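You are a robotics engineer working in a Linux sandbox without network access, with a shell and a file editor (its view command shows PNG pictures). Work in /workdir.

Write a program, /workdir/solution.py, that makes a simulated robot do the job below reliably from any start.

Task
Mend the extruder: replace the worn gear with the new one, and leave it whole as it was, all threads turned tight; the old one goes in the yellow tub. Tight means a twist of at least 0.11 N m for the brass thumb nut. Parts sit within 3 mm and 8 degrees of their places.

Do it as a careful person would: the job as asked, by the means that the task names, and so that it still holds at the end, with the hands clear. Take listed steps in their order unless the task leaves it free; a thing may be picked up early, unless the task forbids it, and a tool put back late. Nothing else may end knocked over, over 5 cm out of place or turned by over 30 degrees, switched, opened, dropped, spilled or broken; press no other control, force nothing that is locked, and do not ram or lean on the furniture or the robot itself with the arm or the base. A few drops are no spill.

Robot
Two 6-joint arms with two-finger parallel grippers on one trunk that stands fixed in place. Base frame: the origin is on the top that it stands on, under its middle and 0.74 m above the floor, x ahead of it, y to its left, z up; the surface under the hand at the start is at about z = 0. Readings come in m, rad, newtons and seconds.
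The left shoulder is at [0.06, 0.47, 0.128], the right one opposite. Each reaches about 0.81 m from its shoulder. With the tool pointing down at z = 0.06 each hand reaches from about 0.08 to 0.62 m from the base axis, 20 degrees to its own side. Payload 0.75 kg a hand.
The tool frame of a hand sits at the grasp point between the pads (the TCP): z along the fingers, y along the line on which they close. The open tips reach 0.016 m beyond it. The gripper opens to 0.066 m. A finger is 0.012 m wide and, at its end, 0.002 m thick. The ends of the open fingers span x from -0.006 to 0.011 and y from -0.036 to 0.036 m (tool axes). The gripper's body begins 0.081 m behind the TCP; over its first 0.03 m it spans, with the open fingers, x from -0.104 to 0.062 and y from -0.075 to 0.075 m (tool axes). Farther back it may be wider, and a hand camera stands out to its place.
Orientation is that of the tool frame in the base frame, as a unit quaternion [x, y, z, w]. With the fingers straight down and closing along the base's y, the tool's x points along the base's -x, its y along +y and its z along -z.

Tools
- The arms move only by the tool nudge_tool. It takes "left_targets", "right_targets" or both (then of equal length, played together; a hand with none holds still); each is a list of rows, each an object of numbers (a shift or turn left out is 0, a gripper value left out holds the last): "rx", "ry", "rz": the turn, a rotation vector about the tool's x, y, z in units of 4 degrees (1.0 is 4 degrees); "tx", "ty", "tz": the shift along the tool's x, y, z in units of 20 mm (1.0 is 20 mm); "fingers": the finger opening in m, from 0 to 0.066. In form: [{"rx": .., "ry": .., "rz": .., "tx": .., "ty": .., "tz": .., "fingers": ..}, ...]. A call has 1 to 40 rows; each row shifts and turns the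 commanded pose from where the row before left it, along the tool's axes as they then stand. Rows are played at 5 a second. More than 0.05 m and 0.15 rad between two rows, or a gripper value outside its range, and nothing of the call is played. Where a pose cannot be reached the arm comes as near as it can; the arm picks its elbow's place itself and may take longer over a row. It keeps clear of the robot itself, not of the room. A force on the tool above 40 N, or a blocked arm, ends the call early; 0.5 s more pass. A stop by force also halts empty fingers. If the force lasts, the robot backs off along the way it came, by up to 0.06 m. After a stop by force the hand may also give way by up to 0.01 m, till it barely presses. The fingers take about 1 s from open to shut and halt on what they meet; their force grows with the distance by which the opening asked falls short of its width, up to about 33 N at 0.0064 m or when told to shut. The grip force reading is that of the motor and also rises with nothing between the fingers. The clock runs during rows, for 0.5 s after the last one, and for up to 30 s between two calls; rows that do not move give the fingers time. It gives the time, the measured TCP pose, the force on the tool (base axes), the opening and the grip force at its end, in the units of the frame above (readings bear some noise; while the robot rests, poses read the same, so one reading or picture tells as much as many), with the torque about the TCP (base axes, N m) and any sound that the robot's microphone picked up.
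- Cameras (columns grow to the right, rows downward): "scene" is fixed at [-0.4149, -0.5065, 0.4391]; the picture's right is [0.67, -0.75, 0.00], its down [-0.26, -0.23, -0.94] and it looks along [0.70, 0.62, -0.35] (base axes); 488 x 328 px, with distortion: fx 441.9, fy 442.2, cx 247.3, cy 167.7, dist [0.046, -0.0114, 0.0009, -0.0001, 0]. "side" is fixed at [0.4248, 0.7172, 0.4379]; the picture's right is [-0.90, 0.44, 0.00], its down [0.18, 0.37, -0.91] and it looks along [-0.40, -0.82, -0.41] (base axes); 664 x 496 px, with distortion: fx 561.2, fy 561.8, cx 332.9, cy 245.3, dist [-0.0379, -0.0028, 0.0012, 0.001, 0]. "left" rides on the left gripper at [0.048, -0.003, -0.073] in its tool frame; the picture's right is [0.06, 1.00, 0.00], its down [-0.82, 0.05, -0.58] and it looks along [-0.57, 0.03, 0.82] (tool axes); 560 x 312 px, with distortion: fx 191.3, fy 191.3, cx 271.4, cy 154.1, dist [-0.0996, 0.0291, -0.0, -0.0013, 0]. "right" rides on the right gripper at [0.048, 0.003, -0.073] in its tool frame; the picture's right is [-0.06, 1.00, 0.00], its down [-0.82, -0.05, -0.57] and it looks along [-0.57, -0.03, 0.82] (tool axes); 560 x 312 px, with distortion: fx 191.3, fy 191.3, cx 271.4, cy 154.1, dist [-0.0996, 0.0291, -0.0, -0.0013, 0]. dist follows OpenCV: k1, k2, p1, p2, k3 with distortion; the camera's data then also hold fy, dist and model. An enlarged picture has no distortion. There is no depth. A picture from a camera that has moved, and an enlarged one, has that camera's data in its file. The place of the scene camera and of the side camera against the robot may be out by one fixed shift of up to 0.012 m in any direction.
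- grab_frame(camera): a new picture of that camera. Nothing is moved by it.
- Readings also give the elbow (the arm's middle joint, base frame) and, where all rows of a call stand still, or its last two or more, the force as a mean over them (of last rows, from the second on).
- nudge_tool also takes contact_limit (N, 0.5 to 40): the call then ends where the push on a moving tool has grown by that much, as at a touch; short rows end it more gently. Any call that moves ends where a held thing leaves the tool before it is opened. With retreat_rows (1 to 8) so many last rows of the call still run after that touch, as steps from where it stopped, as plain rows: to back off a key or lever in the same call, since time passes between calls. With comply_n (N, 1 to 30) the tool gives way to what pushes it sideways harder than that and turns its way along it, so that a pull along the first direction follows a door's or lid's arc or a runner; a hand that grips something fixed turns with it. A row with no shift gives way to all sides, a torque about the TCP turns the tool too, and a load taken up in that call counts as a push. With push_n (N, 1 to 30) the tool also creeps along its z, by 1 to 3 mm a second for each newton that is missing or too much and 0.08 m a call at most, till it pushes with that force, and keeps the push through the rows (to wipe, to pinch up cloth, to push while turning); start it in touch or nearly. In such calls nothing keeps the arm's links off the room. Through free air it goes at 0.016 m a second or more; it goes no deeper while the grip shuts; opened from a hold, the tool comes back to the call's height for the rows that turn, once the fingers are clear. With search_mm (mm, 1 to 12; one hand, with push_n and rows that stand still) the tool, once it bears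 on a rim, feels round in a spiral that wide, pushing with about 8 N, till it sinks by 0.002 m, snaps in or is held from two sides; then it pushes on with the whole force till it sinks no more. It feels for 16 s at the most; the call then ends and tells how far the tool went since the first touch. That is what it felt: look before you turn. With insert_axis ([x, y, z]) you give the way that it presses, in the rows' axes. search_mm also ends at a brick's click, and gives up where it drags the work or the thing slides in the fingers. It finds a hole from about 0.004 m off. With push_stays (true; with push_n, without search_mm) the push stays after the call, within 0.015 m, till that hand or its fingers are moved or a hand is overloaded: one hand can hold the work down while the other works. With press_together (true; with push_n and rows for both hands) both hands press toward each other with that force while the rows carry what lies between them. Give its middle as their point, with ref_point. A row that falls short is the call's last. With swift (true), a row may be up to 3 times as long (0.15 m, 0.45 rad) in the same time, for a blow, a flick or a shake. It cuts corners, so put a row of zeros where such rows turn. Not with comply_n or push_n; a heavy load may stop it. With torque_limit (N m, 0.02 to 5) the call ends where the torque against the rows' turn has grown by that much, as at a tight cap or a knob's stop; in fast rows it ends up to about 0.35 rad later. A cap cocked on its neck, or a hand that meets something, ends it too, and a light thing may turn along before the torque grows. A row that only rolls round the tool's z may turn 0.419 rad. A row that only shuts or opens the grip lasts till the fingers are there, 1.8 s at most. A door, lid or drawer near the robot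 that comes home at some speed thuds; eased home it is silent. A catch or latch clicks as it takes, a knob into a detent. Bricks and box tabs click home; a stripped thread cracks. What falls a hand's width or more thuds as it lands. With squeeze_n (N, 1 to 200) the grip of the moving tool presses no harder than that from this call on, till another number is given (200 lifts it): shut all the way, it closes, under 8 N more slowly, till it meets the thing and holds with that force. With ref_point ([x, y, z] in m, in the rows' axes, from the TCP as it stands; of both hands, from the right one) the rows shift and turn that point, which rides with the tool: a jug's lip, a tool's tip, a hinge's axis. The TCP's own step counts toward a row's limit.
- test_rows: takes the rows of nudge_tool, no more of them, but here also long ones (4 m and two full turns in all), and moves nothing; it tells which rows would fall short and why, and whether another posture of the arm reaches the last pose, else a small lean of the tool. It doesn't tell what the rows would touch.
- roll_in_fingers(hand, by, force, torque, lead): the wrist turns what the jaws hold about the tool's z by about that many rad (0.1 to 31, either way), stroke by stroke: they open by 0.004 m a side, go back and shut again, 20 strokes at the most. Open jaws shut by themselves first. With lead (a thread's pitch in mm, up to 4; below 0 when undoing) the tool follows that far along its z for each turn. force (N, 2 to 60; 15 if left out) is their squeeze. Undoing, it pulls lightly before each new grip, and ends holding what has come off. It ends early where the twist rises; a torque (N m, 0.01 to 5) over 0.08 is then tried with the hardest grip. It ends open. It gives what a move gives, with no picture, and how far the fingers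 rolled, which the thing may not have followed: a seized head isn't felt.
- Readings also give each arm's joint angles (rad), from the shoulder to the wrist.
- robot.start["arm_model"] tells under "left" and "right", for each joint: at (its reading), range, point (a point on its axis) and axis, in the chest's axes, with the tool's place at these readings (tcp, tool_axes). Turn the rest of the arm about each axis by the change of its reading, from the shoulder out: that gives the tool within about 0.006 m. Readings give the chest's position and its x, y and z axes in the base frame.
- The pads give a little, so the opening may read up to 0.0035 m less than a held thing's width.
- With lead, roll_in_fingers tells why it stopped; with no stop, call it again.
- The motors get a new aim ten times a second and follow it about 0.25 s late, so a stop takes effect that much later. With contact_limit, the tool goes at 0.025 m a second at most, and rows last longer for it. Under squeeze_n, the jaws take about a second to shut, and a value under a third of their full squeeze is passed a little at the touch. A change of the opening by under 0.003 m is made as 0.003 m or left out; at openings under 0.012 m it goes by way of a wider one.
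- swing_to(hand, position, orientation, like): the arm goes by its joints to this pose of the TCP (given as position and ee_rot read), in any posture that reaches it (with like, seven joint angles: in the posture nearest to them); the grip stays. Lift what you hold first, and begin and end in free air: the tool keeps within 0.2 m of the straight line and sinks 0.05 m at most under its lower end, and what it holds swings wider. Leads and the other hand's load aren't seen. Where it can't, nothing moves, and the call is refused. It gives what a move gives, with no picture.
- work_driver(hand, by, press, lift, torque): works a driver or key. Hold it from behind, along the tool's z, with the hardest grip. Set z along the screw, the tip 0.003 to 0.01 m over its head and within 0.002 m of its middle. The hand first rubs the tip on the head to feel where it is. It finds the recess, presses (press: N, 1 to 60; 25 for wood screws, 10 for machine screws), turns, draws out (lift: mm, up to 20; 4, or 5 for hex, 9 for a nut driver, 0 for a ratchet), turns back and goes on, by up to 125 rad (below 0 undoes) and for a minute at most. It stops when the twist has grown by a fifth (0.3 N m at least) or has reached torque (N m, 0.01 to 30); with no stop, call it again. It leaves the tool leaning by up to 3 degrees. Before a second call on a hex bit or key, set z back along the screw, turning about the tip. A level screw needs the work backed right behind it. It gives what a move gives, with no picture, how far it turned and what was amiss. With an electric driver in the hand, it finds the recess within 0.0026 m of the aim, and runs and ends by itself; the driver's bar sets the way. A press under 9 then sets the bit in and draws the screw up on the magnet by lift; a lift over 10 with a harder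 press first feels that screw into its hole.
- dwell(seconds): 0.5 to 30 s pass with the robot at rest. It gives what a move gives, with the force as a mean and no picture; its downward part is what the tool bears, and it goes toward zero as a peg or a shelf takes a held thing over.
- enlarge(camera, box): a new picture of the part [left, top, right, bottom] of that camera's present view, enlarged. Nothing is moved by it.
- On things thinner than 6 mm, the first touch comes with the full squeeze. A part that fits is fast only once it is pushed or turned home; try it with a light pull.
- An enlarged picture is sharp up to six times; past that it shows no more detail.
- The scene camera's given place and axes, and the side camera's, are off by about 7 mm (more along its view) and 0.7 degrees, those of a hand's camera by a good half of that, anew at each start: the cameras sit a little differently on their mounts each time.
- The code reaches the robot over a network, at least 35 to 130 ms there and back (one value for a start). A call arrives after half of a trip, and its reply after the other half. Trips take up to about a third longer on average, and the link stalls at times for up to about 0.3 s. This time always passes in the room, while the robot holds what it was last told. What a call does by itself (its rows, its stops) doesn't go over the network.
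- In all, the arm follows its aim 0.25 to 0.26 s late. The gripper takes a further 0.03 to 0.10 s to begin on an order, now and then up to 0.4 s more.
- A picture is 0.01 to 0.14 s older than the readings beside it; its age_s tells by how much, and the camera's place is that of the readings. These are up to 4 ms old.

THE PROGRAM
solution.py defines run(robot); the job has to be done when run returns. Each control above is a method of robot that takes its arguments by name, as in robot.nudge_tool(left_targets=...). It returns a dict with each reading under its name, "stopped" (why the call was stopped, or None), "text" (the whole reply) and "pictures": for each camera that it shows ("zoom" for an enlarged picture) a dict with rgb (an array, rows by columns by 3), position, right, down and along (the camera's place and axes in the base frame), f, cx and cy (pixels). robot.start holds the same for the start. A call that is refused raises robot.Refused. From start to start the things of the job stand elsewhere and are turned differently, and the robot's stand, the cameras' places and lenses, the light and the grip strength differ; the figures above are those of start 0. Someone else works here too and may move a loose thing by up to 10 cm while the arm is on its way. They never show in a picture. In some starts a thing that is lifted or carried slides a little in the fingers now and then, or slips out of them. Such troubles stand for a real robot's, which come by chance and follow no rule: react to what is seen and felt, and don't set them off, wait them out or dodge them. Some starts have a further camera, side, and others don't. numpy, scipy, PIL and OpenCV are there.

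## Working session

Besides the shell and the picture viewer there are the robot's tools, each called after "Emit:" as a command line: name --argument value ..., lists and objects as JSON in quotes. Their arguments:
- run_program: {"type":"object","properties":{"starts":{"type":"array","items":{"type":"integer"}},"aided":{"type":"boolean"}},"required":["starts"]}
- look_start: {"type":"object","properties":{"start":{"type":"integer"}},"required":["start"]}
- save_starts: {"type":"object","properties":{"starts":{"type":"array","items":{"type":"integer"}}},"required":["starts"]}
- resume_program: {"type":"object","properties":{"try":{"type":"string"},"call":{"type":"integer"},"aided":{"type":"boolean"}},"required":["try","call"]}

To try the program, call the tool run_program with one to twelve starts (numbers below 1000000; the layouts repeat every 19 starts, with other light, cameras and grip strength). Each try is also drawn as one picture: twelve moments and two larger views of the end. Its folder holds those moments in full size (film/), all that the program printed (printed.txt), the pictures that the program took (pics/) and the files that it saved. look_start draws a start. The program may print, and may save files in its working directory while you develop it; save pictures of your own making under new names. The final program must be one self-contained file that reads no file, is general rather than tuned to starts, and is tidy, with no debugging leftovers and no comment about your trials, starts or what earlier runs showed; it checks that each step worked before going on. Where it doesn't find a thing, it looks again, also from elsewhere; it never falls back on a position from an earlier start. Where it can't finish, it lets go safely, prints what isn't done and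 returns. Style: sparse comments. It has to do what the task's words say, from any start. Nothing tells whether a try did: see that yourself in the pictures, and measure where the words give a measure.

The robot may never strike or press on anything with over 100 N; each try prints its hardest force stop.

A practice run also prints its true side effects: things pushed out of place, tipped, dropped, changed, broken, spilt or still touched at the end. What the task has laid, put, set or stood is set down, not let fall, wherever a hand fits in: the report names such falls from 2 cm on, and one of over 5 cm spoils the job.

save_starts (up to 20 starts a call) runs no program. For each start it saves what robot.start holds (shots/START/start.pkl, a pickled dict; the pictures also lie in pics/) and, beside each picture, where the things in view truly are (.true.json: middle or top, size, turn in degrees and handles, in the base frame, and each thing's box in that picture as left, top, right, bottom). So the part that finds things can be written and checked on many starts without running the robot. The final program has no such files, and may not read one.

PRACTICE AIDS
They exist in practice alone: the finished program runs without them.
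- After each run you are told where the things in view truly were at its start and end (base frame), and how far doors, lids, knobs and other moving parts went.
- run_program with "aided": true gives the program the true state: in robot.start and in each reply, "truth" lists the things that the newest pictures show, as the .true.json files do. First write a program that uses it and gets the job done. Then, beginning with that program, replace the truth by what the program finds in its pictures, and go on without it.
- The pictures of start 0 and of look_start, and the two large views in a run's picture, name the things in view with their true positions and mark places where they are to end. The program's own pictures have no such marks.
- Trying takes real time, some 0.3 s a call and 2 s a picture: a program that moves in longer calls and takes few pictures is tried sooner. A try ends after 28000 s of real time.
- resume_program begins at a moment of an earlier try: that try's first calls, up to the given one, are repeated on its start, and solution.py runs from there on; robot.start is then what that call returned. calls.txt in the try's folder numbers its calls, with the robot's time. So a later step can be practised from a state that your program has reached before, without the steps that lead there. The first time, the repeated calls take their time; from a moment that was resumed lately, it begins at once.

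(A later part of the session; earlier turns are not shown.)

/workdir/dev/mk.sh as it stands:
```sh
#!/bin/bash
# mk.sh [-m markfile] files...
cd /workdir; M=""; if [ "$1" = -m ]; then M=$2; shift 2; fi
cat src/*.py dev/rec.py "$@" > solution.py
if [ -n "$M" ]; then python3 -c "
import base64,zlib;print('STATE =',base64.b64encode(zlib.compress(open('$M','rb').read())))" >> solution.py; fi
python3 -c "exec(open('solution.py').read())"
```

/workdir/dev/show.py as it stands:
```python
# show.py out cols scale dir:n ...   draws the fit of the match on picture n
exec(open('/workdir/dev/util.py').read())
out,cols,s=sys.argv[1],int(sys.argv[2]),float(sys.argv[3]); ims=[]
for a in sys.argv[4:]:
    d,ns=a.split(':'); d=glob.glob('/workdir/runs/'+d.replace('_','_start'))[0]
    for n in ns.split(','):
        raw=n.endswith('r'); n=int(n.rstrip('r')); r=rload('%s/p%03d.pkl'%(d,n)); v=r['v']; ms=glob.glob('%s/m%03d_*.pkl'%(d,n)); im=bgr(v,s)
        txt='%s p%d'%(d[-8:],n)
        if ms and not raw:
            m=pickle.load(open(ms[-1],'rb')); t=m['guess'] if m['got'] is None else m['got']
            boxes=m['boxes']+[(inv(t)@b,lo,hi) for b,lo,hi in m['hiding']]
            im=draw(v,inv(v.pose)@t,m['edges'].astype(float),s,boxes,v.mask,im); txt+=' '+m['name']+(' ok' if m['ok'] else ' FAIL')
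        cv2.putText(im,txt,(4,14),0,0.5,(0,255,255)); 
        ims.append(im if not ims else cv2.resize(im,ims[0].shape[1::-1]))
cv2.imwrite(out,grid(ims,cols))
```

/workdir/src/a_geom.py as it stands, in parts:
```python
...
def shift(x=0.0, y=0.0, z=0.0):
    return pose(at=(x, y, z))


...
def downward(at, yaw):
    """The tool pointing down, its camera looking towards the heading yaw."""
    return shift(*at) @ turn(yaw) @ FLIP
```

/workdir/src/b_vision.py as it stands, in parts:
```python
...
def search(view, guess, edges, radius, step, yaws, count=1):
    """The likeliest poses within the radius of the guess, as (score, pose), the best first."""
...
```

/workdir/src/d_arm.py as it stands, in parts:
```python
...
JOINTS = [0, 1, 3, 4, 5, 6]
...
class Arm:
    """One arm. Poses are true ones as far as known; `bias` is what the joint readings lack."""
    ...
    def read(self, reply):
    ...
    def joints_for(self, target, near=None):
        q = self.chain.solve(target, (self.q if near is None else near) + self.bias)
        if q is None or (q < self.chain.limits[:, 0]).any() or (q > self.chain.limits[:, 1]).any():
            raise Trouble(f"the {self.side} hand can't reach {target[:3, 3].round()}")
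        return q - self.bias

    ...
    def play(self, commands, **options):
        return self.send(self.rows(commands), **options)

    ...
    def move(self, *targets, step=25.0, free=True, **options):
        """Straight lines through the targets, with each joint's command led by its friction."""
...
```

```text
truly, at the end (base frame, m): extruder motor middle [0.244, -0.086, 0.053], turned -123.0 degrees; idler lever middle [0.229, -0.094, 0.06], turned -123.0 degrees; aluminium spacer middle [0.239, -0.064, 0.06], turned -123.0 degrees; heat sink middle [0.244, -0.085, 0.076], turned -123.0 degrees; cooling fan middle [0.244, -0.085, 0.087], turned -123.0 degrees; fan guard middle [0.244, -0.085, 0.095], turned -123.0 degrees; new gear middle [0.244, -0.086, 0.06], turned 179.0 degrees; brass thumb nut middle [0.194, 0.021, 0.007], turned -103.0 degrees; brass thumb nut middle [0.248, -0.107, 0.105], turned 34.0 degrees; worn gear middle [0.238, -0.275, 0.012], turned -165.0 degrees; yellow tub top [0.239, -0.276, 0.004], turned -107.0 degrees; extruder leaflet middle [0.453, -0.076, 0.133], turned -90.0 degrees; yellow tub middle [0.239, -0.276, 0.015], turned -107.0 degrees; spare part dish middle [0.241, 0.195, 0.006], turned -128.0 degrees
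    ~~~~~~~~~~~~~~~^^^^^^^^^^^^^^^^^^^
  File "solution.py", line 552, in joints_for
    raise Trouble(f"the {self.side} hand can't reach {target[:3, 3].round()}")
<run_path>.Trouble: the right hand can't reach [ 244. -113.  127.]

........................................................................................................................................................................................................................................................................................................................................................................................................................................................................................................................................................................................................................................................................................................................................................................................................................................................................................................................................................................................................................................................................................................................................................................................................................................................................................................................................................................................................................................................................................................................................................................................................................................................................................................................................................................................................................................................................................................................................................................................................................................................................................................................................................................................................................................................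................................
<run_path>.Trouble: the right hand can't reach [ 244. -113.  127.]

start 41: the program ran to its end; ended at 733 s after 501 calls; force stops 0; side effects: none; picture: runs/019_start41/film.png
truly, at the start (base frame, m): extruder motor middle [0.287, -0.065, 0.053], turned -71.0 degrees; idler lever middle [0.285, -0.082, 0.06], turned -71.0 degrees; aluminium spacer middle [0.268, -0.055, 0.06], turned -71.0 degrees; heat sink middle [0.287, -0.065, 0.076], turned -71.0 degrees; cooling fan middle [0.287, -0.065, 0.087], turned -71.0 degrees; fan guard middle [0.287, -0.065, 0.095], turned -71.0 degrees; new gear middle [0.246, 0.238, 0.012], turned -81.0 degrees; brass thumb nut middle [0.268, -0.055, 0.104], turned -71.0 degrees; brass thumb nut middle [0.307, -0.075, 0.104], turned -71.0 degrees; worn gear middle [0.287, -0.065, 0.06], turned -71.0 degrees; yellow tub top [0.334, -0.257, 0.004], turned -96.0 degrees; yellow tub middle [0.334, -0.257, 0.015], turned -96.0 degrees; extruder leaflet middle [0.506, 0.058, 0.133], turned -84.0 degrees; spare part dish middle [0.246, 0.238, 0.006], turned -81.0 degrees; teal t-shirt middle [0.407, -0.552, 0.048], its own corners (two of the hem, then the upper outer ends) [[0.313, -0.56, 0.007], [0.418, -0.533, 0.006], [0.327, -0.681, 0.016], [0.338, -0.493, 0.005]], the middle of its top edge [0.518, -0.585, 0.009], 12% lying open; wash basket middle [0.415, -0.575, 0.043], turned -90.0 degrees
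truly, at the end (base frame, m): extruder motor middle [0.29, -0.071, 0.053], turned -72.0 degrees; idler lever middle [0.289, -0.089, 0.06], turned -71.0 degrees; aluminium spacer middle [0.271, -0.061, 0.06], turned -72.0 degrees; heat sink middle [0.291, -0.072, 0.076], turned -72.0 degrees; cooling fan middle [0.291, -0.071, 0.087], turned -72.0 degrees; fan guard middle [0.29, -0.072, 0.095], turned -72.0 degrees; new gear middle [0.291, -0.071, 0.06], turned -71.0 degrees; brass thumb nut middle [0.219, 0.023, 0.007], turned -21.0 degrees; brass thumb nut middle [0.31, -0.081, 0.105], turned 141.0 degrees; worn gear middle [0.329, -0.259, 0.012], turned -176.0 degrees; yellow tub top [0.334, -0.257, 0.004], turned -96.0 degrees; yellow tub middle [0.334, -0.257, 0.015], turned -96.0 degrees; extruder leaflet middle [0.506, 0.058, 0.133], turned -84.0 degrees; spare part dish middle [0.246, 0.238, 0.006], turned -81.0 degrees
in settle
    goal = self.joints_for(target)
  File "solution.py", line 552, in joints_for
    raise Trouble(f"the {self.side} hand can't reach {target[:3, 3].round()}")
<run_path>.Trouble: the right hand can't reach [311. -76. 120.]

..................................................................................................................................................................................................................................................................................................................................................................................................................................................................................................................................................................................................................................................................................................................................................................................................................................................................................................................................................................................................................................................................................................................................................................................................................................................................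......................................................................................................................................................................................................................................................................................................................................................................................................................................................................................................................................................................................................................................................................................................................................................................................................................................................................................................................................................................................................................
<run_path>.Trouble: the right hand can't reach [311. -76. 120.]

start 44: the program ran to its end; ended at 617 s after 438 calls; force stops 0; side effects: ex nut1 is still touched; picture: runs/019_start44/film.png
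truly, at the start (base frame, m): extruder motor middle [0.211, 0.018, 0.053], turned -101.0 degrees; idler lever middle [0.2, 0.004, 0.06], turned -101.0 degrees; aluminium spacer middle [0.199, 0.036, 0.06], turned -101.0 degrees; heat sink middle [0.211, 0.018, 0.076], turned -101.0 degrees; cooling fan middle [0.211, 0.018, 0.087], turned -101.0 degrees; fan guard middle [0.211, 0.018, 0.095], turned -101.0 degrees; new gear middle [0.162, 0.193, 0.012], turned -73.0 degrees; brass thumb nut middle [0.199, 0.036, 0.104], turned -101.0 degrees; brass thumb nut middle [0.223, -0.001, 0.104], turned -101.0 degrees; worn gear middle [0.211, 0.018, 0.06], turned -101.0 degrees; yellow tub top [0.203, -0.288, 0.004], turned -64.0 degrees; extruder leaflet middle [0.446, -0.058, 0.133], turned -96.0 degrees; spare part dish middle [0.162, 0.193, 0.006], turned -73.0 degrees; yellow tub middle [0.203, -0.288, 0.015], turned -64.0 degrees
truly, at the end (base frame, m): extruder motor middle [0.211, 0.018, 0.053], turned -101.0 degrees; idler lever middle [0.201, 0.004, 0.06], turned -101.0 degrees; aluminium spacer middle [0.199, 0.036, 0.06], turned -101.0 degrees; heat sink middle [0.211, 0.017, 0.076], turned -101.0 degrees; cooling fan middle [0.211, 0.018, 0.087], turned -101.0 degrees; fan guard middle [0.211, 0.017, 0.095], turned -101.0 degrees; new gear middle [0.211, 0.018, 0.06], turned -71.0 degrees; brass thumb nut middle [0.123, -0.071, 0.007], turned -100.0 degrees; brass thumb nut middle [0.224, 0.0, 0.112], turned -149.0 degrees; worn gear middle [0.197, -0.282, 0.012], turned -158.0 degrees; yellow tub top [0.203, -0.288, 0.004], turned -64.0 degrees; extruder leaflet middle [0.446, -0.058, 0.133], turned -96.0 degrees; spare part dish middle [0.162,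 0.193, 0.006], turned -73.0 degrees; yellow tub middle [0.203, -0.288, 0.015], turned -64.0 degrees; teal t-shirt middle [0.357, -0.552, 0.048], its own corners (two of the hem, then the upper outer ends) [[0.263, -0.561, 0.007], [0.368, -0.533, 0.006], [0.277, -0.681, 0.016], [0.288, -0.493, 0.005]], the middle of its top edge [0.468, -0.585, 0.009], 12% lying open; wash basket middle [0.365, -0.575, 0.043], turned -90.0 degrees
ut_on(arm, part)
    ~~~~~~~~~~~^^^^^^^^^^^
  File "solution.py", line 1262, in g
    r = f(self, *a, **k)
  File "solution.py", line 1070, in put_on
    raise Trouble(f"the {part.name} doesn't go on")
<run_path>.Trouble: the thumb nut doesn't go on

..................................................................................................................................................................................................................................................................................................................................................................................................................................................................................................................................................................................................................................................................................................................................................................................................................................................................................................................................................................................................................................................................................................................................................................................................................................................................................................................................................................................................................................................................................................................................................................................................................................................................................................................................................................................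......................................................................................................................................................................................................................................................................................................................................................................................................................................................................................................
<run_path>.Trouble: the thumb nut doesn't go on

start 45: the program ran to its end; ended at 737 s after 481 calls; force stops 0; side effects: none; picture: runs/019_start45/film.png
truly, at the start (base frame, m): extruder motor middle [0.206, 0.009, 0.053], turned -80.0 degrees; idler lever middle [0.201, -0.008, 0.06], turned -80.0 degrees; aluminium spacer middle [0.188, 0.022, 0.06], turned -80.0 degrees; heat sink middle [0.206, 0.009, 0.076], turned -80.0 degrees; cooling fan middle [0.206, 0.009, 0.087], turned -80.0 degrees; fan guard middle [0.206, 0.009, 0.095], turned -80.0 degrees; new gear middle [0.219, 0.229, 0.012], turned -123.0 degrees; brass thumb nut middle [0.188, 0.022, 0.104], turned -80.0 degrees; brass thumb nut middle [0.224, -0.003, 0.104], turned -80.0 degrees; worn gear middle [0.206, 0.009, 0.06], turned -80.0 degrees; yellow tub top [0.24, -0.193, 0.004], turned -87.0 degrees; extruder leaflet middle [0.5, -0.042, 0.133], turned -87.0 degrees; yellow tub middle [0.24, -0.193, 0.015], turned -87.0 degrees; spare part dish middle [0.219, 0.229, 0.006], turned -123.0 degrees; teal t-shirt middle [0.407, -0.502, 0.048], its own corners (two of the hem, then the upper outer ends) [[0.313, -0.511, 0.007], [0.417, -0.484, 0.006], [0.326, -0.632, 0.016], [0.338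, -0.443, 0.005]], the middle of its top edge [0.517, -0.535, 0.009], 12% lying open
truly, at the end (base frame, m): extruder motor middle [0.207, 0.011, 0.053], turned -78.0 degrees; idler lever middle [0.204, -0.006, 0.06], turned -77.0 degrees; aluminium spacer middle [0.189, 0.023, 0.06], turned -78.0 degrees; heat sink middle [0.207, 0.011, 0.078], turned -78.0 degrees; cooling fan middle [0.207, 0.011, 0.089], turned -79.0 degrees; fan guard middle [0.206, -0.066, 0.011], turned 101.0 degrees; new gear middle [0.212, 0.003, 0.066], turned -145.0 degrees; brass thumb nut middle [0.149, 0.132, 0.007], turned -162.0 degrees; brass thumb nut middle [0.224, -0.095, 0.007], turned -134.0 degrees; worn gear middle [0.239, -0.19, 0.012], turned -157.0 degrees; yellow tub top [0.241, -0.193, 0.004], turned -87.0 degrees; spare part dish middle [0.219, 0.229, 0.006], turned -123.0 degrees; teal t-shirt middle [0.407, -0.502, 0.048], its own corners (two of the hem, then the upper outer ends) [[0.313, -0.511, 0.007], [0.417, -0.484, 0.006], [0.326, -0.632, 0.016], [0.338, -0.443, 0.005]], the middle of its top edge [0.517, -0.535, 0.009], 12% lying open; yellow tub middle [0.241, -0.193, 0.015], turned -87.0 degrees; wash basket middle [0.415, -0.525, 0.043], turned -90.0 degrees; extruder leaflet middle [0.5, -0.042, 0.133], turned -87.0 degrees
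d, 130, (18, 4, 1, 90))
  File "solution.py", line 1262, in g
    r = f(self, *a, **k)
  File "solution.py", line 864, in find
    raise Trouble(f"the {model.name} is nowhere to be seen")
<run_path>.Trouble: the extruder is nowhere to be seen

............................................................................................................................................................................................................................................................................................................................................................................................................................................................................................................................................................................................................................................................................................................................................................................................................................................................................................................................................................................................................................................................................................................................................................................................................................................................................................................................................................................................................................................................................................................................................................................................................................................................................................................................................................................................................................................................................................................................................................................................................................................................................................................................................................................................................................................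............................................
<run_path>.Trouble: the extruder is nowhere to be seen

start 46: the program ran to its end; ended at 399 s after 246 calls; force stops 0; side effects: ex gear is still touched; picture: runs/019_start46/film.png
truly, at the start (base frame, m): extruder motor middle [0.142, -0.092, 0.053], turned -136.0 degrees; idler lever middle [0.125, -0.097, 0.06], turned -136.0 degrees; aluminium spacer middle [0.142, -0.07, 0.06], turned -136.0 degrees; heat sink middle [0.142, -0.092, 0.076], turned -136.0 degrees; cooling fan middle [0.142, -0.092, 0.087], turned -136.0 degrees; fan guard middle [0.142, -0.092, 0.095], turned -136.0 degrees; new gear middle [0.123, 0.233, 0.012], turned -98.0 degrees; brass thumb nut middle [0.142, -0.07, 0.104], turned -136.0 degrees; brass thumb nut middle [0.141, -0.114, 0.104], turned -136.0 degrees; yellow tub top [0.14, -0.29, 0.004], turned -68.0 degrees; teal t-shirt middle [0.307, -0.602, 0.048], its own corners (two of the hem, then the upper outer ends) [[0.213, -0.611, 0.007], [0.317, -0.584, 0.006], [0.226, -0.732, 0.016], [0.238, -0.543, 0.005]], the middle of its top edge [0.417, -0.635, 0.009], 12% lying open; extruder leaflet middle [0.391, -0.143, 0.133], turned -100.0 degrees; yellow tub middle [0.14, -0.29, 0.015], turned -68.0 degrees; wash basket middle [0.315, -0.625, 0.043], turned -90.0 degrees; spare part dish middle [0.123, 0.233, 0.006], turned -98.0 degrees
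truly, at the end (base frame, m): extruder motor middle [0.142, -0.092, 0.053], turned -136.0 degrees; idler lever middle [0.125, -0.097, 0.06], turned -136.0 degrees; aluminium spacer middle [0.142, -0.07, 0.06], turned -136.0 degrees; heat sink middle [0.218, 0.046, 0.006], turned -107.0 degrees; cooling fan middle [-0.005, -0.269, 0.005], turned -103.0 degrees; fan guard middle [0.055, -0.209, 0.003], turned -59.0 degrees; new gear middle [0.124, 0.232, 0.043], turned -98.0 degrees; brass thumb nut middle [0.189, 0.016, 0.007], turned -156.0 degrees; brass thumb nut middle [0.143, 0.045, 0.007], turned -119.0 degrees; worn gear middle [0.141, -0.289, 0.012], turned -147.0 degrees; yellow tub top [0.14, -0.29, 0.004], turned -68.0 degrees; spare part dish middle [0.123, 0.233, 0.006], turned -98.0 degrees; yellow tub middle [0.14, -0.29, 0.015], turned -68.0 degrees; teal t-shirt middle [0.307, -0.602, 0.048], its own corners (two of the hem, then the upper outer ends) [[0.213, -0.611, 0.007], [0.317, -0.584, 0.006], [0.226, -0.732, 0.016], [0.238, -0.543, 0.005]], the middle of its top edge [0.417, -0.635, 0.009], 12% lying open; extruder leaflet middle [0.391, -0.143, 0.133], turned -100.0 degrees; wash basket middle [0.315, -0.625, 0.043], turned -90.0 degrees
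~~~~~~~~~~~~^^^^^^^^^^^^^^^^^^^^
  File "solution.py", line 1262, in g
    r = f(self, *a, **k)
  File "solution.py", line 943, in spot_for
    raise Trouble(f"no free place for the {part.name}")
<run_path>.Trouble: no free place for the new gear

........................................................................................................................................................................................................................................................................................................................................................................................................................................................................................................................................................................................................................................................................................................................................................................................................................................................................................................................................................................................................................................................................................................................................................................................................................................................................................................................................................................................................................................................................................................................................................................................................................................................................................................................................................................................................................................................................................................................................................................................................................................................................................................................................................................................................................................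................................................
<run_path>.Trouble: no free place for the new gear

start 47: the program ran to its end; ended at 368 s after 223 calls; force stops 0; side effects: ex worn is still touched; picture: runs/019_start47/film.png
truly, at the start (base frame, m): extruder motor middle [0.195, 0.066, 0.053], turned -123.0 degrees; idler lever middle [0.18, 0.057, 0.06], turned -123.0 degrees; aluminium spacer middle [0.19, 0.087, 0.06], turned -123.0 degrees; heat sink middle [0.195, 0.066, 0.076], turned -123.0 degrees; cooling fan middle [0.195, 0.066, 0.087], turned -123.0 degrees; fan guard middle [0.195, 0.066, 0.095], turned -123.0 degrees; new gear middle [0.188, 0.273, 0.012], turned -79.0 degrees; brass thumb nut middle [0.19, 0.087, 0.104], turned -123.0 degrees; brass thumb nut middle [0.2, 0.044, 0.104], turned -123.0 degrees; worn gear middle [0.195, 0.066, 0.06], turned -123.0 degrees; yellow tub top [0.178, -0.26, 0.004], turned -103.0 degrees; extruder leaflet middle [0.392, 0.04, 0.133], turned -89.0 degrees; spare part dish middle [0.188, 0.273, 0.006], turned -79.0 degrees; yellow tub middle [0.178, -0.26, 0.015], turned -103.0 degrees
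truly, at the end (base frame, m): extruder motor middle [0.195, 0.066, 0.053], turned -123.0 degrees; idler lever middle [0.18, 0.057, 0.06], turned -123.0 degrees; aluminium spacer middle [0.19, 0.087, 0.06], turned -123.0 degrees; heat sink middle [0.056, 0.271, 0.006], turned -92.0 degrees; cooling fan middle [0.055, 0.194, 0.005], turned -32.0 degrees; fan guard middle [0.111, -0.062, 0.003], turned -25.0 degrees; new gear middle [0.188, 0.273, 0.012], turned -79.0 degrees; brass thumb nut middle [0.174, -0.045, 0.007], turned 179.0 degrees; brass thumb nut middle [0.115, 0.181, 0.007], turned 147.0 degrees; worn gear middle [0.196, 0.065, 0.077], turned -123.0 degrees; yellow tub top [0.178, -0.26, 0.004], turned -103.0 degrees; extruder leaflet middle [0.392, 0.04, 0.133], turned -89.0 degrees; spare part dish middle [0.188, 0.273, 0.006], turned -79.0 degrees; yellow tub middle [0.178, -0.26, 0.015], turned -103.0 degrees; teal t-shirt middle [0.307, -0.552, 0.048], its own corners (two of the hem, then the upper outer ends) [[0.213, -0.561, 0.007], [0.318, -0.533, 0.006], [0.227, -0.681, 0.016], [0.238, -0.493, 0.005]], the middle of its top edge [0.418, -0.585, 0.009], 12% lying open; wash basket middle [0.315, -0.575, 0.043], turned -90.0 degrees
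~~~~~~~~~~^^^^^^^^^^^^^^^^^^^^
  File "solution.py", line 1262, in g
    r = f(self, *a, **k)
  File "solution.py", line 943, in spot_for
    raise Trouble(f"no free place for the {part.name}")
<run_path>.Trouble: no free place for the worn gear

.........................................................................................................................................................................................................................................................................................................................................................................................................................................................................................................................................................................................................................................................................................................................................................................................................................................................................................................................................................................................................................................................................................................................................................................................................................................................................................................................................................................................................................................................................................................................................................................................................................................................................................................................................................................................................................................................................................................................................................................................................................................................................................................................................................................................................................................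...............................................
<run_path>.Trouble: no free place for the worn gear
```

```bash
cd /workdir && f() { grep -v "^\.\.\." runs/019_start$1/printed.txt | cut -c1-140; }; f 40 | grep -n "screw_on" ; f 40 | tail -62 | head -46; f 41 | tail -32 | head -16
```

```text
257: 618 c430 screw_on R thumb nut
302:    self.screw_on(arm, part)
306:  File "solution.py", line 1124, in screw_on
 617 c429  release R
 618 c430   -> (242.7 -112.4 103.0 y-142.1 t0.3) in stand (-15.7 -15.1 102.8 y161.6 t0.3) F [1.2 1.3 0. ]
 618 c430 screw_on R thumb nut
 621 c432  p107 extruder ok sh 0.95 n 264 (237.8 -90.6 0.1 y56.4 t0.6) d [-0.29  0.4  -0.24  0.15  0.31  0.14]
 622 c433  settle 1 [ 0.38  0.28  0.7  -0.1   0.16 -0.  ]
 622 c433  grip R thumb nut (243.3 -112.2 102.3 y56.4 t0.6)
 624 c434   -> True w 18.9 F [-4.6 -5.5 -0.3] held (1.3 0.0 19.5 y166.2 t179.6)
 627 c435  roll 164 twist -0.169 w 18.9
 632 c437  p108 extruder ok sh 0.93 n 258 (237.1 -91.6 0.1 y56.4 t0.8) d [-1.22  0.19 -0.03  0.12  0.27 -0.08]
 636 c440  settle 3 [ 0.06 -0.07 -0.75  0.17  0.21 -0.1 ]
 636 c440  grip R thumb nut (242.9 -112.8 101.7 y56.4 t0.8)
 637 c441   -> True w 18.7 F [-1.6 -1.4 -0.1] held (1.0 0.0 20.7 y166.3 t179.8)
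 641 c442  roll 164 twist -0.167 w 18.5
 645 c444  p109 extruder ok sh 0.93 n 259 (237.7 -91.5 -0.1 y56.8 t0.6) d [ 0.27 -0.36 -0.19 -0.18 -0.1   0.42]
 648 c446  settle 2 [ 0.43  0.49  0.3  -0.01  0.07  0.15]
 648 c446  grip R thumb nut (243.2 -112.7 100.9 y56.8 t0.6)
 650 c447   -> True w 18.7 F [-1.5 -1.9  1.2] held (1.0 0.0 20.2 y164.7 t179.8)
 653 c448  roll 165 twist -0.124 w 18.7
 657 c450  p110 extruder ok sh 0.95 n 262 (237.4 -91.3 0.3 y57.0 t0.7) d [-0.04  0.35  0.45  0.14 -0.03  0.19]
 659 c451  settle 1 [ 0.37  0.16 -0.83  0.12 -0.43  0.  ]
 659 c451  grip R thumb nut (243.2 -112.7 100.6 y57.0 t0.6)
 660 c452   -> True w 18.9 F [-3.2 -3.   0.3] held (1.5 0.0 21.4 y165.1 t179.3)
 664 c453  roll 165 twist -0.135 w 18.9
 668 c455  p111 extruder ok sh 0.95 n 262 (238.0 -91.3 0.1 y56.8 t0.5) d [ 0.32 -0.37 -0.2  -0.14 -0.03 -0.17]
 672 c458  settle 3 [ 0.23 -0.36  0.06 -0.08  0.23  0.25]
 672 c458  grip R thumb nut (243.5 -112.6 99.8 y56.8 t0.5)
 674 c459   -> True w 18.7 F [0.6 0.  0.1] held (-0.5 0.0 20.6 y164.5 t179.7)
 677 c460  roll 166 twist -0.115 w 18.7
 682 c462  p112 extruder ok sh 0.92 n 249 (237.8 -91.1 0.1 y56.8 t0.6) d [-0.04  0.39 -0.01  0.08  0.03 -0.08]
 684 c464  settle 2 [-0.26  0.65 -0.4   0.11 -0.23  0.01]
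 684 c464  grip R thumb nut (243.3 -112.5 99.1 y56.8 t0.6)
 686 c465   -> True w 18.7 F [1.5 3.9 0.1] held (0.7 0.0 20.7 y165.6 t179.8)
 688 c466  roll 85 twist -0.163 w 18.7
 689 c467  roll 103 twist -0.165 w 18.7
 690 c468  roll 121 twist -0.144 w 18.7
 691 c469  roll 139 twist -0.103 w 18.7
 692 c470  roll 157 twist -0.172 w 18.7
 692 c471  roll 174 twist -0.444 w 18.7
 692 c471  release R
 693 c472   -> (243.4 -112.7 98.8 y78.4 t0.8) in stand (-15.6 -15.7 98.8 y21.6 t0.3) F [3.4 5.3 1.6]
Traceback (most recent call last):
  File "solution.py", line 1323, in run
    job.steps()[job.done](); job.done += 1
    ~~~~~~~~~~~~~~~~~~~~~^^
  File "solution.py", line 1157, in persist
    return step(part)
w_on(arm, part)
    ~~~~~~~~~~~~~^^^^^^^^^^^
  File "solution.py", line 1262, in g
    r = f(self, *a, **k)
```

```bash
cd /workdir && f() { grep -v "^\.\.\." runs/019_start$1/printed.txt | cut -c1-140; }; f 44 | tail -48 | head -32; echo; f 45 | sed -n '/pick_up L new gear/,$p' | head -50
```

```text
 544 c363 pick_up L thumb nut
 550 c368  p089 thumb nut ok sh 1.00 n 96 (279.8 180.0 0.2 y-155.1 t0.0) d [ 0.15  0.14 -0.   -0.   -0.05  0.  ]
 552 c370  p090 thumb nut ok sh 1.00 n 96 (279.5 180.5 0.3 y-155.1 t0.0) d [ 0.14 -0.56  0.05 -0.01 -0.02  0.  ]
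 554 c371  settle 1 [-0.2   0.06  1.29 -0.2  -0.19  0.25]
 556 c373  grip L thumb nut (279.5 180.5 0.3 y-155.1 t0.0)
 557 c374   -> True w 18.8 F [-1.6  2.7 -0.1] held (0.2 0.0 20.8 y42.5 t179.9)
 559 c376  p091 thumb nut ok sh 1.00 n 67 (279.3 180.6 30.1 y-155.1 t0.3) d [-0.18 -0.07 -0.01 -0.    0.   -0.  ]
 559 c376 put_on L thumb nut
 564 c379  p092 extruder ok sh 0.98 n 255 (204.3 12.2 0.0 y78.2 t0.2) d [ 0.18  0.2  -0.56  0.39  0.12  0.07]
 565 c381  p093 thumb nut ok sh 1.00 n 66 (217.5 -6.7 115.7 y-144.1 t0.3) d [-0.02  0.01 -0.07 -0.    0.    0.  ]
 565 c382  p094 extruder ok sh 0.99 n 246 (204.4 12.2 0.0 y78.3 t0.1) d [ 0.07 -0.1  -0.    0.05 -0.06  0.15]
 566 c383  settle 1 [-0.28  0.51  1.52 -0.16 -0.11 -0.35]
 568 c386  p095 extruder ok sh 0.97 n 251 (204.3 12.3 0.1 y78.1 t0.1) d [ 0.04  0.07  0.09  0.03 -0.01 -0.21]
 569 c388  p096 thumb nut ok sh 1.00 n 66 (216.2 -6.6 114.9 y-144.2 t0.1) d [-0.02 -0.04  0.03 -0.    0.    0.  ]
 569 c389  p097 extruder ok sh 0.99 n 245 (204.2 12.2 0.2 y78.3 t0.1) d [-0.07  0.14  0.15 -0.05  0.04  0.17]
 580 c397  settle 8 [-0.24  0.33 -0.58  0.03  0.05 -0.04]
 582 c400  p098 extruder ok sh 0.98 n 242 (204.4 12.3 -0.0 y78.1 t0.1) d [ 0.16 -0.24 -0.26  0.01 -0.04 -0.13]
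 583 c402  p099 thumb nut ok sh 1.00 n 66 (216.1 -6.5 113.5 y-144.2 t0.2) d [ 0.01  0.    0.   -0.    0.   -0.  ]
 583 c403  p100 extruder ok sh 1.00 n 245 (204.2 12.6 -0.1 y78.3 t0.2) d [ 0.23  0.25 -0.09  0.01 -0.08  0.21]
 585 c404  settle 1 [-0.1  -0.4   0.05 -0.06  0.02  0.19]
 587 c407  p101 extruder ok sh 0.98 n 242 (204.4 12.4 -0.4 y78.1 t0.1) d [-0.13 -0.24 -0.33  0.    0.03 -0.19]
 588 c409  p102 thumb nut ok sh 1.00 n 66 (216.0 -7.5 114.3 y-144.4 t0.3) d [ 0.01  0.03 -0.04 -0.    0.   -0.  ]
 588 c410  p103 extruder ok sh 0.99 n 246 (203.9 12.4 0.8 y78.2 t0.1) d [-0.09  0.48  1.28  0.09  0.04  0.  ]
 590 c411  settle 1 [ 0.44 -0.08  0.3   0.08 -0.04 -0.15]
 592 c414  p104 extruder ok sh 0.98 n 248 (204.3 11.9 -0.1 y78.1 t0.2) d [-0.49 -0.43 -0.91 -0.1   0.15 -0.03]
 593 c416  p105 thumb nut ok sh 1.00 n 66 (216.5 -6.2 116.6 y-144.4 t0.2) d [-0.   -0.02  0.02  0.    0.    0.  ]
 593 c417  p106 extruder ok sh 0.99 n 245 (204.5 12.0 0.7 y78.2 t0.2) d [ 0.14 -0.22  0.8  -0.06  0.01  0.11]
 604 c425  settle 8 [ 1.36  0.33  1.57  0.15  0.06 -0.24]
 606 c428  p107 extruder ok sh 0.97 n 249 (204.6 12.1 -0.4 y78.1 t0.2) d [ 0.12 -0.09 -1.09  0.05 -0.03 -0.1 ]
 607 c430  p108 thumb nut ok sh 1.00 n 66 (216.7 -5.7 114.6 y-144.2 t0.1) d [-0.01 -0.01  0.02 -0.    0.    0.  ]
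 607 c431  p109 extruder ok sh 0.99 n 241 (204.5 12.6 0.1 y78.3 t0.1) d [ 0.51  0.27  0.41  0.05 -0.15  0.12]
 616 c437  settle 6 [-0.43  0.1   1.58  0.12 -0.21  0.19]

 452 c273 pick_up L new gear
 463 c279  p061 new gear ok sh 1.00 n 90 (230.4 234.3 4.5 y58.1 t0.4) d [ 1.09 -2.93 -2.42 -0.39 -0.08  0.  ]
 465 c281  p062 new gear ok sh 0.97 n 88 (229.6 234.9 5.4 y58.1 t0.1) d [ 0.09  0.98  0.89 -0.03 -0.05  0.  ]
 468 c283  settle 2 [ 0.18 -0.06 -0.42  0.04 -0.29  0.  ]
 470 c284  grip L new gear (229.6 234.9 5.4 y58.1 t0.0)
 471 c285   -> True w 11.3 F [ 0.9 -0.3 -0.2] held (2.8 0.0 23.7 y-112.2 t179.9)
 473 c287  p063 new gear ok sh 1.00 n 45 (229.7 234.3 36.1 y58.2 t0.2) d [-0.13 -0.56 -0.39 -0.01  0.01 -0.  ]
 473 c287 put_on L new gear
 478 c290  p064 extruder ok sh 0.87 n 181 (223.7 15.9 1.3 y103.0 t0.4) d [-1.93 -1.03 -0.07 -0.47 -0.47  2.08]
 480 c292  p065 new gear FAIL sh 0.70 n 31 (223.8 17.3 73.3 y68.2 t0.5) d [-0.16  0.08  0.07 -0.01 -0.02  0.  ]
 480 c293  p066 extruder ok sh 0.85 n 155 (223.5 15.1 2.2 y103.0 t0.3) d [-0.69  0.36  0.93  0.21 -0.07 -0.01]
 492 c301  settle 8 [-0.95  1.9   3.45  0.08  0.39 -0.12]
 495 c303  release L
 496 c304   -> (228.1 11.1 63.9 y68.6 t1.5) in stand (-4.7 -3.8 61.7 y-34.4 t1.6) F [-2.6  6.6 -0.9]
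 498 c306  p067 new gear FAIL sh 0.62 n 56 (228.5 6.7 54.6 y103.0 t0.4) d [-9.14 -3.18  0.47 -0.01 -0.13  0.  ]
 498 c306 pick_up R heat sink
 511 c312  p068 heat sink ok sh 0.88 n 180 (339.1 -3.8 1.0 y89.1 t0.5) d [-2.76  1.36  1.57  0.24  0.42 -2.01]
 513 c314  p069 heat sink ok sh 0.82 n 168 (340.1 -3.8 0.7 y88.9 t0.0) d [-0.01 -0.99 -0.23 -0.04  0.01 -0.14]
 522 c320  settle 6 [-1.47  1.16 -0.58  0.21  0.   -0.05]
 524 c322  grip R heat sink (340.1 -3.8 0.7 y88.9 t0.0)
 526 c323   -> True w 41.5 F [-1.9 -2.5  1.5] held (1.7 0.0 16.5 y0.1 t179.7)
 528 c325  p070 heat sink ok sh 0.75 n 138 (340.1 -5.8 20.2 y89.1 t1.2) d [ 0.5  -0.03 -0.2   0.05 -0.02  0.22]
 528 c325 put_on R heat sink
 533 c328  p071 extruder ok sh 0.84 n 129 (221.0 18.1 3.1 y101.2 t0.8) d [ 3.43  1.8   0.92  0.09 -0.53 -1.8 ]
 534 c330  p072 heat sink ok sh 0.70 n 129 (221.0 16.5 115.2 y101.7 t1.3) d [ 0.12  0.11 -0.06  0.32 -0.49  0.22]
 534 c331  p073 extruder ok sh 0.78 n 104 (222.0 17.9 3.1 y100.9 t0.8) d [-0.34 -0.96 -0.05 -0.18  0.02 -0.25]
 542 c336  settle 5 [ 0.42 -0.42  1.25 -0.1   0.1   0.11]
 546 c338  release R
 547 c339   -> (222.4 17.6 73.7 y101.1 t1.3) in stand (0.6 -0.7 70.6 y0.1 t0.6) F [1.9 4.9 0.1]
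 549 c341  p074 heat sink FAIL sh 0.63 n 128 (221.6 19.0 73.0 y100.9 t0.4) d [ 2.02 -0.12 -0.1   0.38  0.39 -0.08]
 549 c341 pick_up L fan
 563 c347  p075 fan ok sh 1.00 n 100 (128.3 -60.4 0.4 y127.1 t0.4) d [-0.25  0.36 -0.25  0.03  0.38  0.03]
 565 c349  p076 fan ok sh 1.00 n 100 (128.1 -59.9 0.7 y127.0 t0.2) d [ 0.47 -0.2   0.38 -0.19  0.09 -0.05]
 567 c350  settle 1 [-0.25  0.71  0.61  0.24 -0.24 -0.19]
 568 c351  grip L fan (128.1 -59.9 0.7 y127.0 t0.0)
 570 c352   -> True w 41.5 F [-1.  12.2 -0.4] held (4.5 0.0 18.7 y-179.8 t179.6)
 572 c354  p077 fan ok sh 1.00 n 82 (129.5 -60.3 28.5 y127.4 t0.5) d [-0.74  0.01  2.67 -0.14  0.07  0.53]
 572 c354 put_on L fan
 576 c357  p078 extruder ok sh 0.93 n 127 (223.7 15.5 2.5 y103.2 t0.7) d [-2.67 -1.29 -0.5  -0.08  1.33  2.31]
 578 c359  p079 fan ok sh 0.86 n 70 (223.1 16.6 116.0 y103.2 t0.9) d [-0.11 -0.02 -0.13  0.02  0.09 -0.01]
 578 c360  p080 extruder ok sh 0.96 n 98 (223.7 14.9 2.6 y102.9 t1.0) d [-0.57  0.15  0.02 -0.12  0.29 -0.37]
 588 c367  settle 7 [ 0.21  0.23  0.87 -0.05  0.34 -0.05]
 592 c369  release L
 594 c370   -> (223.2 14.8 86.1 y102.9 t1.3) in stand (-1.3 -0.2 83.5 y0.0 t0.3) F [-2.2  6.8 -2.8]
 595 c372  p081 fan ok sh 0.73 n 73 (223.5 14.9 85.1 y102.5 t1.6) d [-1.24 -0.4   0.52 -0.01  0.67 -0.4 ]
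 595 c372 pick_up L guard
 602 c377  p082 guard ok sh 0.93 n 151 (115.6 165.3 2.4 y130.6 t0.3) d [-0.19 -0.39  0.16 -0.26 -0.21  0.14]
 604 c379  p083 guard ok sh 0.94 n 153 (115.1 165.0 2.0 y130.6 t0.3) d [ 0.16  0.53 -0.38 -0.3  -0.    0.01]
 606 c380  settle 1 [ 0.43 -0.18 -0.37 -0.03 -0.02 -0.15]
 608 c382  grip L guard (115.1 165.0 2.0 y130.6 t0.0)
```

```bash
cd /workdir && python3 - <<'EOF'
import re,glob,numpy as np
rows=[]
for f in sorted(glob.glob('runs/019_start*/printed.txt')):
    n=[];bad=[]
    for l in open(f):
        m=re.search(r'settle (\d+) \[(.*)\]',l)
        if m:
            v=np.array(m.group(2).split(),float); n.append(int(m.group(1))); rows.append([n[-1],*v])
            if np.hypot(*v[:2])>0.85 or abs(v[2])>2.4: bad.append((l.split()[0],n[-1],v[:3].tolist()))
    print(f,len(n),np.bincount(n),bad)
EOF
f() { grep -v "^\.\.\." runs/019_start$1/printed.txt | cut -c1-140; }; for s in 38 39 40 41 44; do f $s | grep -A1 "release" | grep "in stand" | tail -9 | sed 's/.*in stand//' | awk '{printf "%s %s %s | ", $1,$2,$3} END {print ""}'; done; python3 dev/show.py pics/m.png 2 1.2 019_45:65,66,67,74
```

```text
runs/019_start38/printed.txt 53 [ 0 14 20  7  5  2  1  0  4] [('496', 8, [-1.44, 0.45, -1.3]), ('684', 8, [0.92, -0.14, 0.72]), ('846', 8, [-0.58, -1.68, -0.49])]
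runs/019_start39/printed.txt 53 [ 0 28 20  3  0  1  0  0  1] []
runs/019_start40/printed.txt 36 [ 0 10  8 11  3  1  2  0  1] [('98', 6, [0.7, -0.58, -1.12]), ('194', 6, [1.22, -0.83, -0.4]), ('581', 8, [0.32, 1.68, 1.48])]
runs/019_start41/printed.txt 38 [ 0  6 13  5  3  3  7  1] [('128', 6, [0.59, -1.59, 0.26]), ('195', 6, [3.0, 1.11, -1.92]), ('313', 6, [-0.63, -0.74, 0.11]), ('345', 6, [0.97, -0.42, 0.95]), ('508', 6, [-1.53, -0.82, -0.03]), ('650', 6, [-1.59, -0.16, 0.89]), ('694', 6, [-0.38, -0.06, -2.88])]
runs/019_start44/printed.txt 33 [ 0 13  6  7  1  0  3  0  3] [('517', 6, [-1.06, -0.13, -0.64]), ('538', 8, [-0.62, 1.08, 0.72]), ('604', 8, [1.36, 0.33, 1.57])]
runs/019_start45/printed.txt 29 [0 5 8 1 1 4 6 1 3] [('142', 6, [2.12, -1.67, -0.32]), ('177', 6, [0.02, -1.13, 0.5]), ('260', 6, [-0.38, -1.8, 1.27]), ('291', 6, [-0.08, 1.07, -1.15]), ('433', 6, [0.7, 1.2, -0.2]), ('492', 8, [-0.95, 1.9, 3.45]), ('522', 6, [-1.47, 1.16, -0.58]), ('637', 8, [-0.97, 1.52, -1.06])]
runs/019_start46/printed.txt 19 [ 0 14  2  1  1  1] []
runs/019_start47/printed.txt 18 [ 0 11  6  0  0  1] []
(-145.6 138.7 5.3 | (-0.1 -0.0 51.9 | (-0.8 -0.4 69.3 | (0.4 -0.2 80.8 | (-0.5 -0.0 92.0 | (-15.3 -15.0 103.8 | (-16.1 -14.8 97.9 | (16.0 15.4 103.6 | (15.8 16.2 98.3 | 
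(-51.6 -151.1 1.6 | (-0.3 0.2 50.9 | (0.7 0.1 69.3 | (-0.2 -0.3 82.1 | (-0.6 0.1 92.1 | (-15.4 -15.8 103.8 | (-16.3 -15.0 98.0 | (16.0 15.6 103.9 | (15.4 16.2 98.2 | 
(72.5 161.6 -1.6 | (-160.9 -101.6 5.8 | (-55.5 111.4 -0.2 | (-0.1 -0.4 50.8 | (0.3 -0.2 69.1 | (0.7 -0.7 86.7 | (-0.9 -0.3 91.7 | (-15.7 -15.1 102.8 | (-15.6 -15.7 98.8 | 
(-65.9 119.7 0.5 | (153.8 65.0 -1.3 | (-194.8 35.9 5.0 | (98.8 86.2 -1.0 | (0.4 0.2 49.5 | (-0.0 0.3 69.3 | (1.5 -0.7 80.6 | (-1.6 0.8 91.6 | (-15.0 -15.9 103.0 | 
(179.2 -39.3 -0.2 | (136.5 -49.5 0.9 | (237.7 -29.2 2.1 | (253.3 -102.2 2.5 | (-298.2 -40.7 4.6 | (0.8 0.4 51.4 | (-0.7 -0.2 69.1 | (0.1 0.4 81.6 | (0.7 -0.4 91.7 | 
```

View /workdir/pics/m.png

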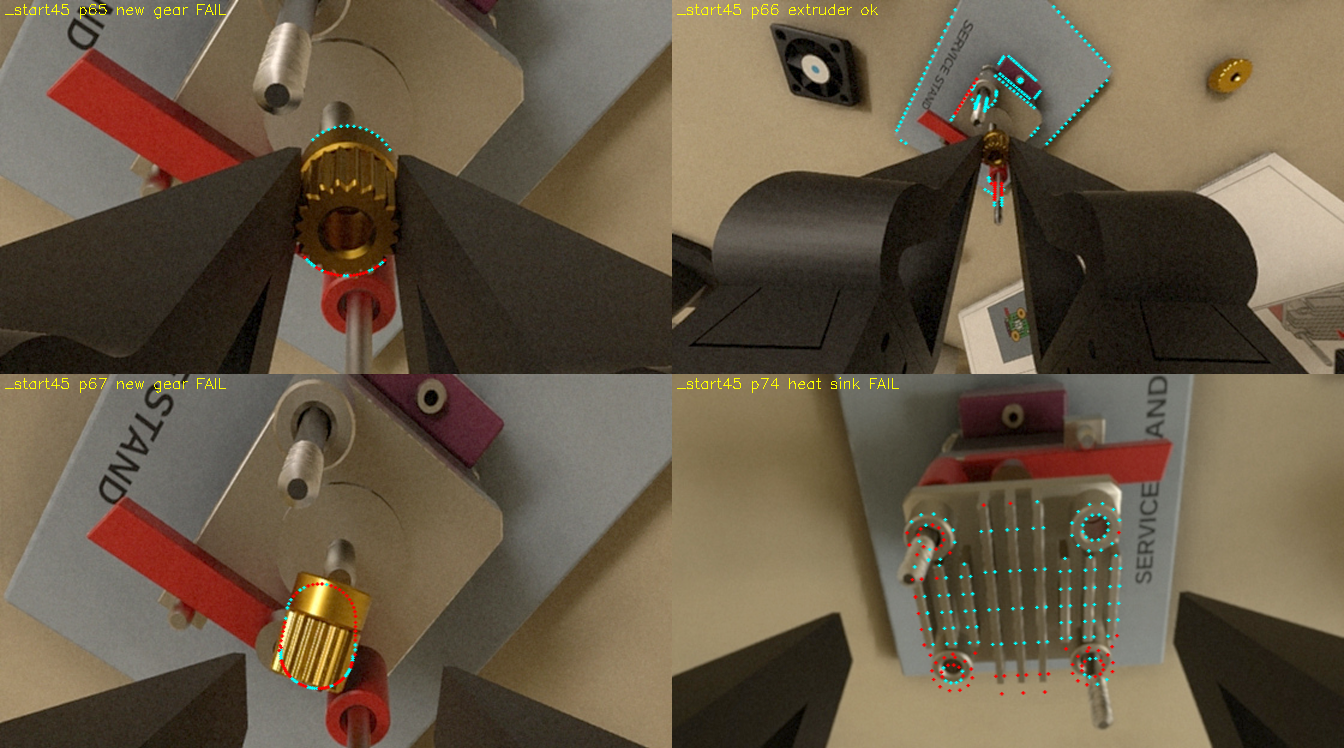

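```bash
cd /workdir && cat > dev/x8.py <<'EOF'

def run(robot):
    out = []
    arms = [Arm(robot, s) for s in ('left', 'right')]
    for arm in arms:
        arm.move(downward((200, 390 * arm.sign, 280), -90 * arm.sign))
    for arm in arms:
        def rec(tag): out.append((arm.side, tag, arm.reply['time'], arm.command.copy(), arm.q.copy(), np.array(arm.reply[arm.side + '_joint angles'])[JOINTS]))
        target = downward((200, 20 * arm.sign, 190), -75 * arm.sign)
        arm.move(target)
        goal = arm.joints_for(target)
        heading = np.sign(goal - arm.joints_for(shift(z=10) @ target, goal)); heading[[0, 3, 5]] = 1
        fr = np.array([5.5, 12, 10.5, 3.5, 2.5, 6]) / 1000
        back = heading * (2 * fr + (0.004, 0.011, 0.013, 0.008, 0.01, 0.008))
        c = goal + arm.sag + heading * fr
        for i in range(8):
            arm.play([c - back, c - back, c - back / 2, c]); rec('A')
            if i % 2: arm.read(robot.dwell(seconds=1.0)); rec('Ad')
        for i in range(6):
            arm.play([c - back, c - back] + [c - back * s for s in np.linspace(1, 0, 9)]); rec('B')
            if i % 2: arm.read(robot.dwell(seconds=1.0)); rec('Bd')
        mid = goal + arm.sag
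        for i in range(6):
            arm.play([mid + heading * fr * a * s for a, s in zip(np.repeat([2.2, 1.8, 1.5, 1.25, 1.1, 1.0, 0.9, 0.7], 2), [1, 1, -1, -1] * 4)] + [mid]); rec('C')
        arm.play([c - back, c - back, c - back / 2, c - heading * 0.004]); rec('D')
        for i in range(16):
            arm.play([c + heading * 0.001 * (i - 3)]); rec('D')
        arm.move(downward((200, 390 * arm.sign, 280), -90 * arm.sign))
    pickle.dump(out, open('log.pkl', 'wb'))
EOF
dev/mk.sh dev/x8.py
```

```text
(no output)
```

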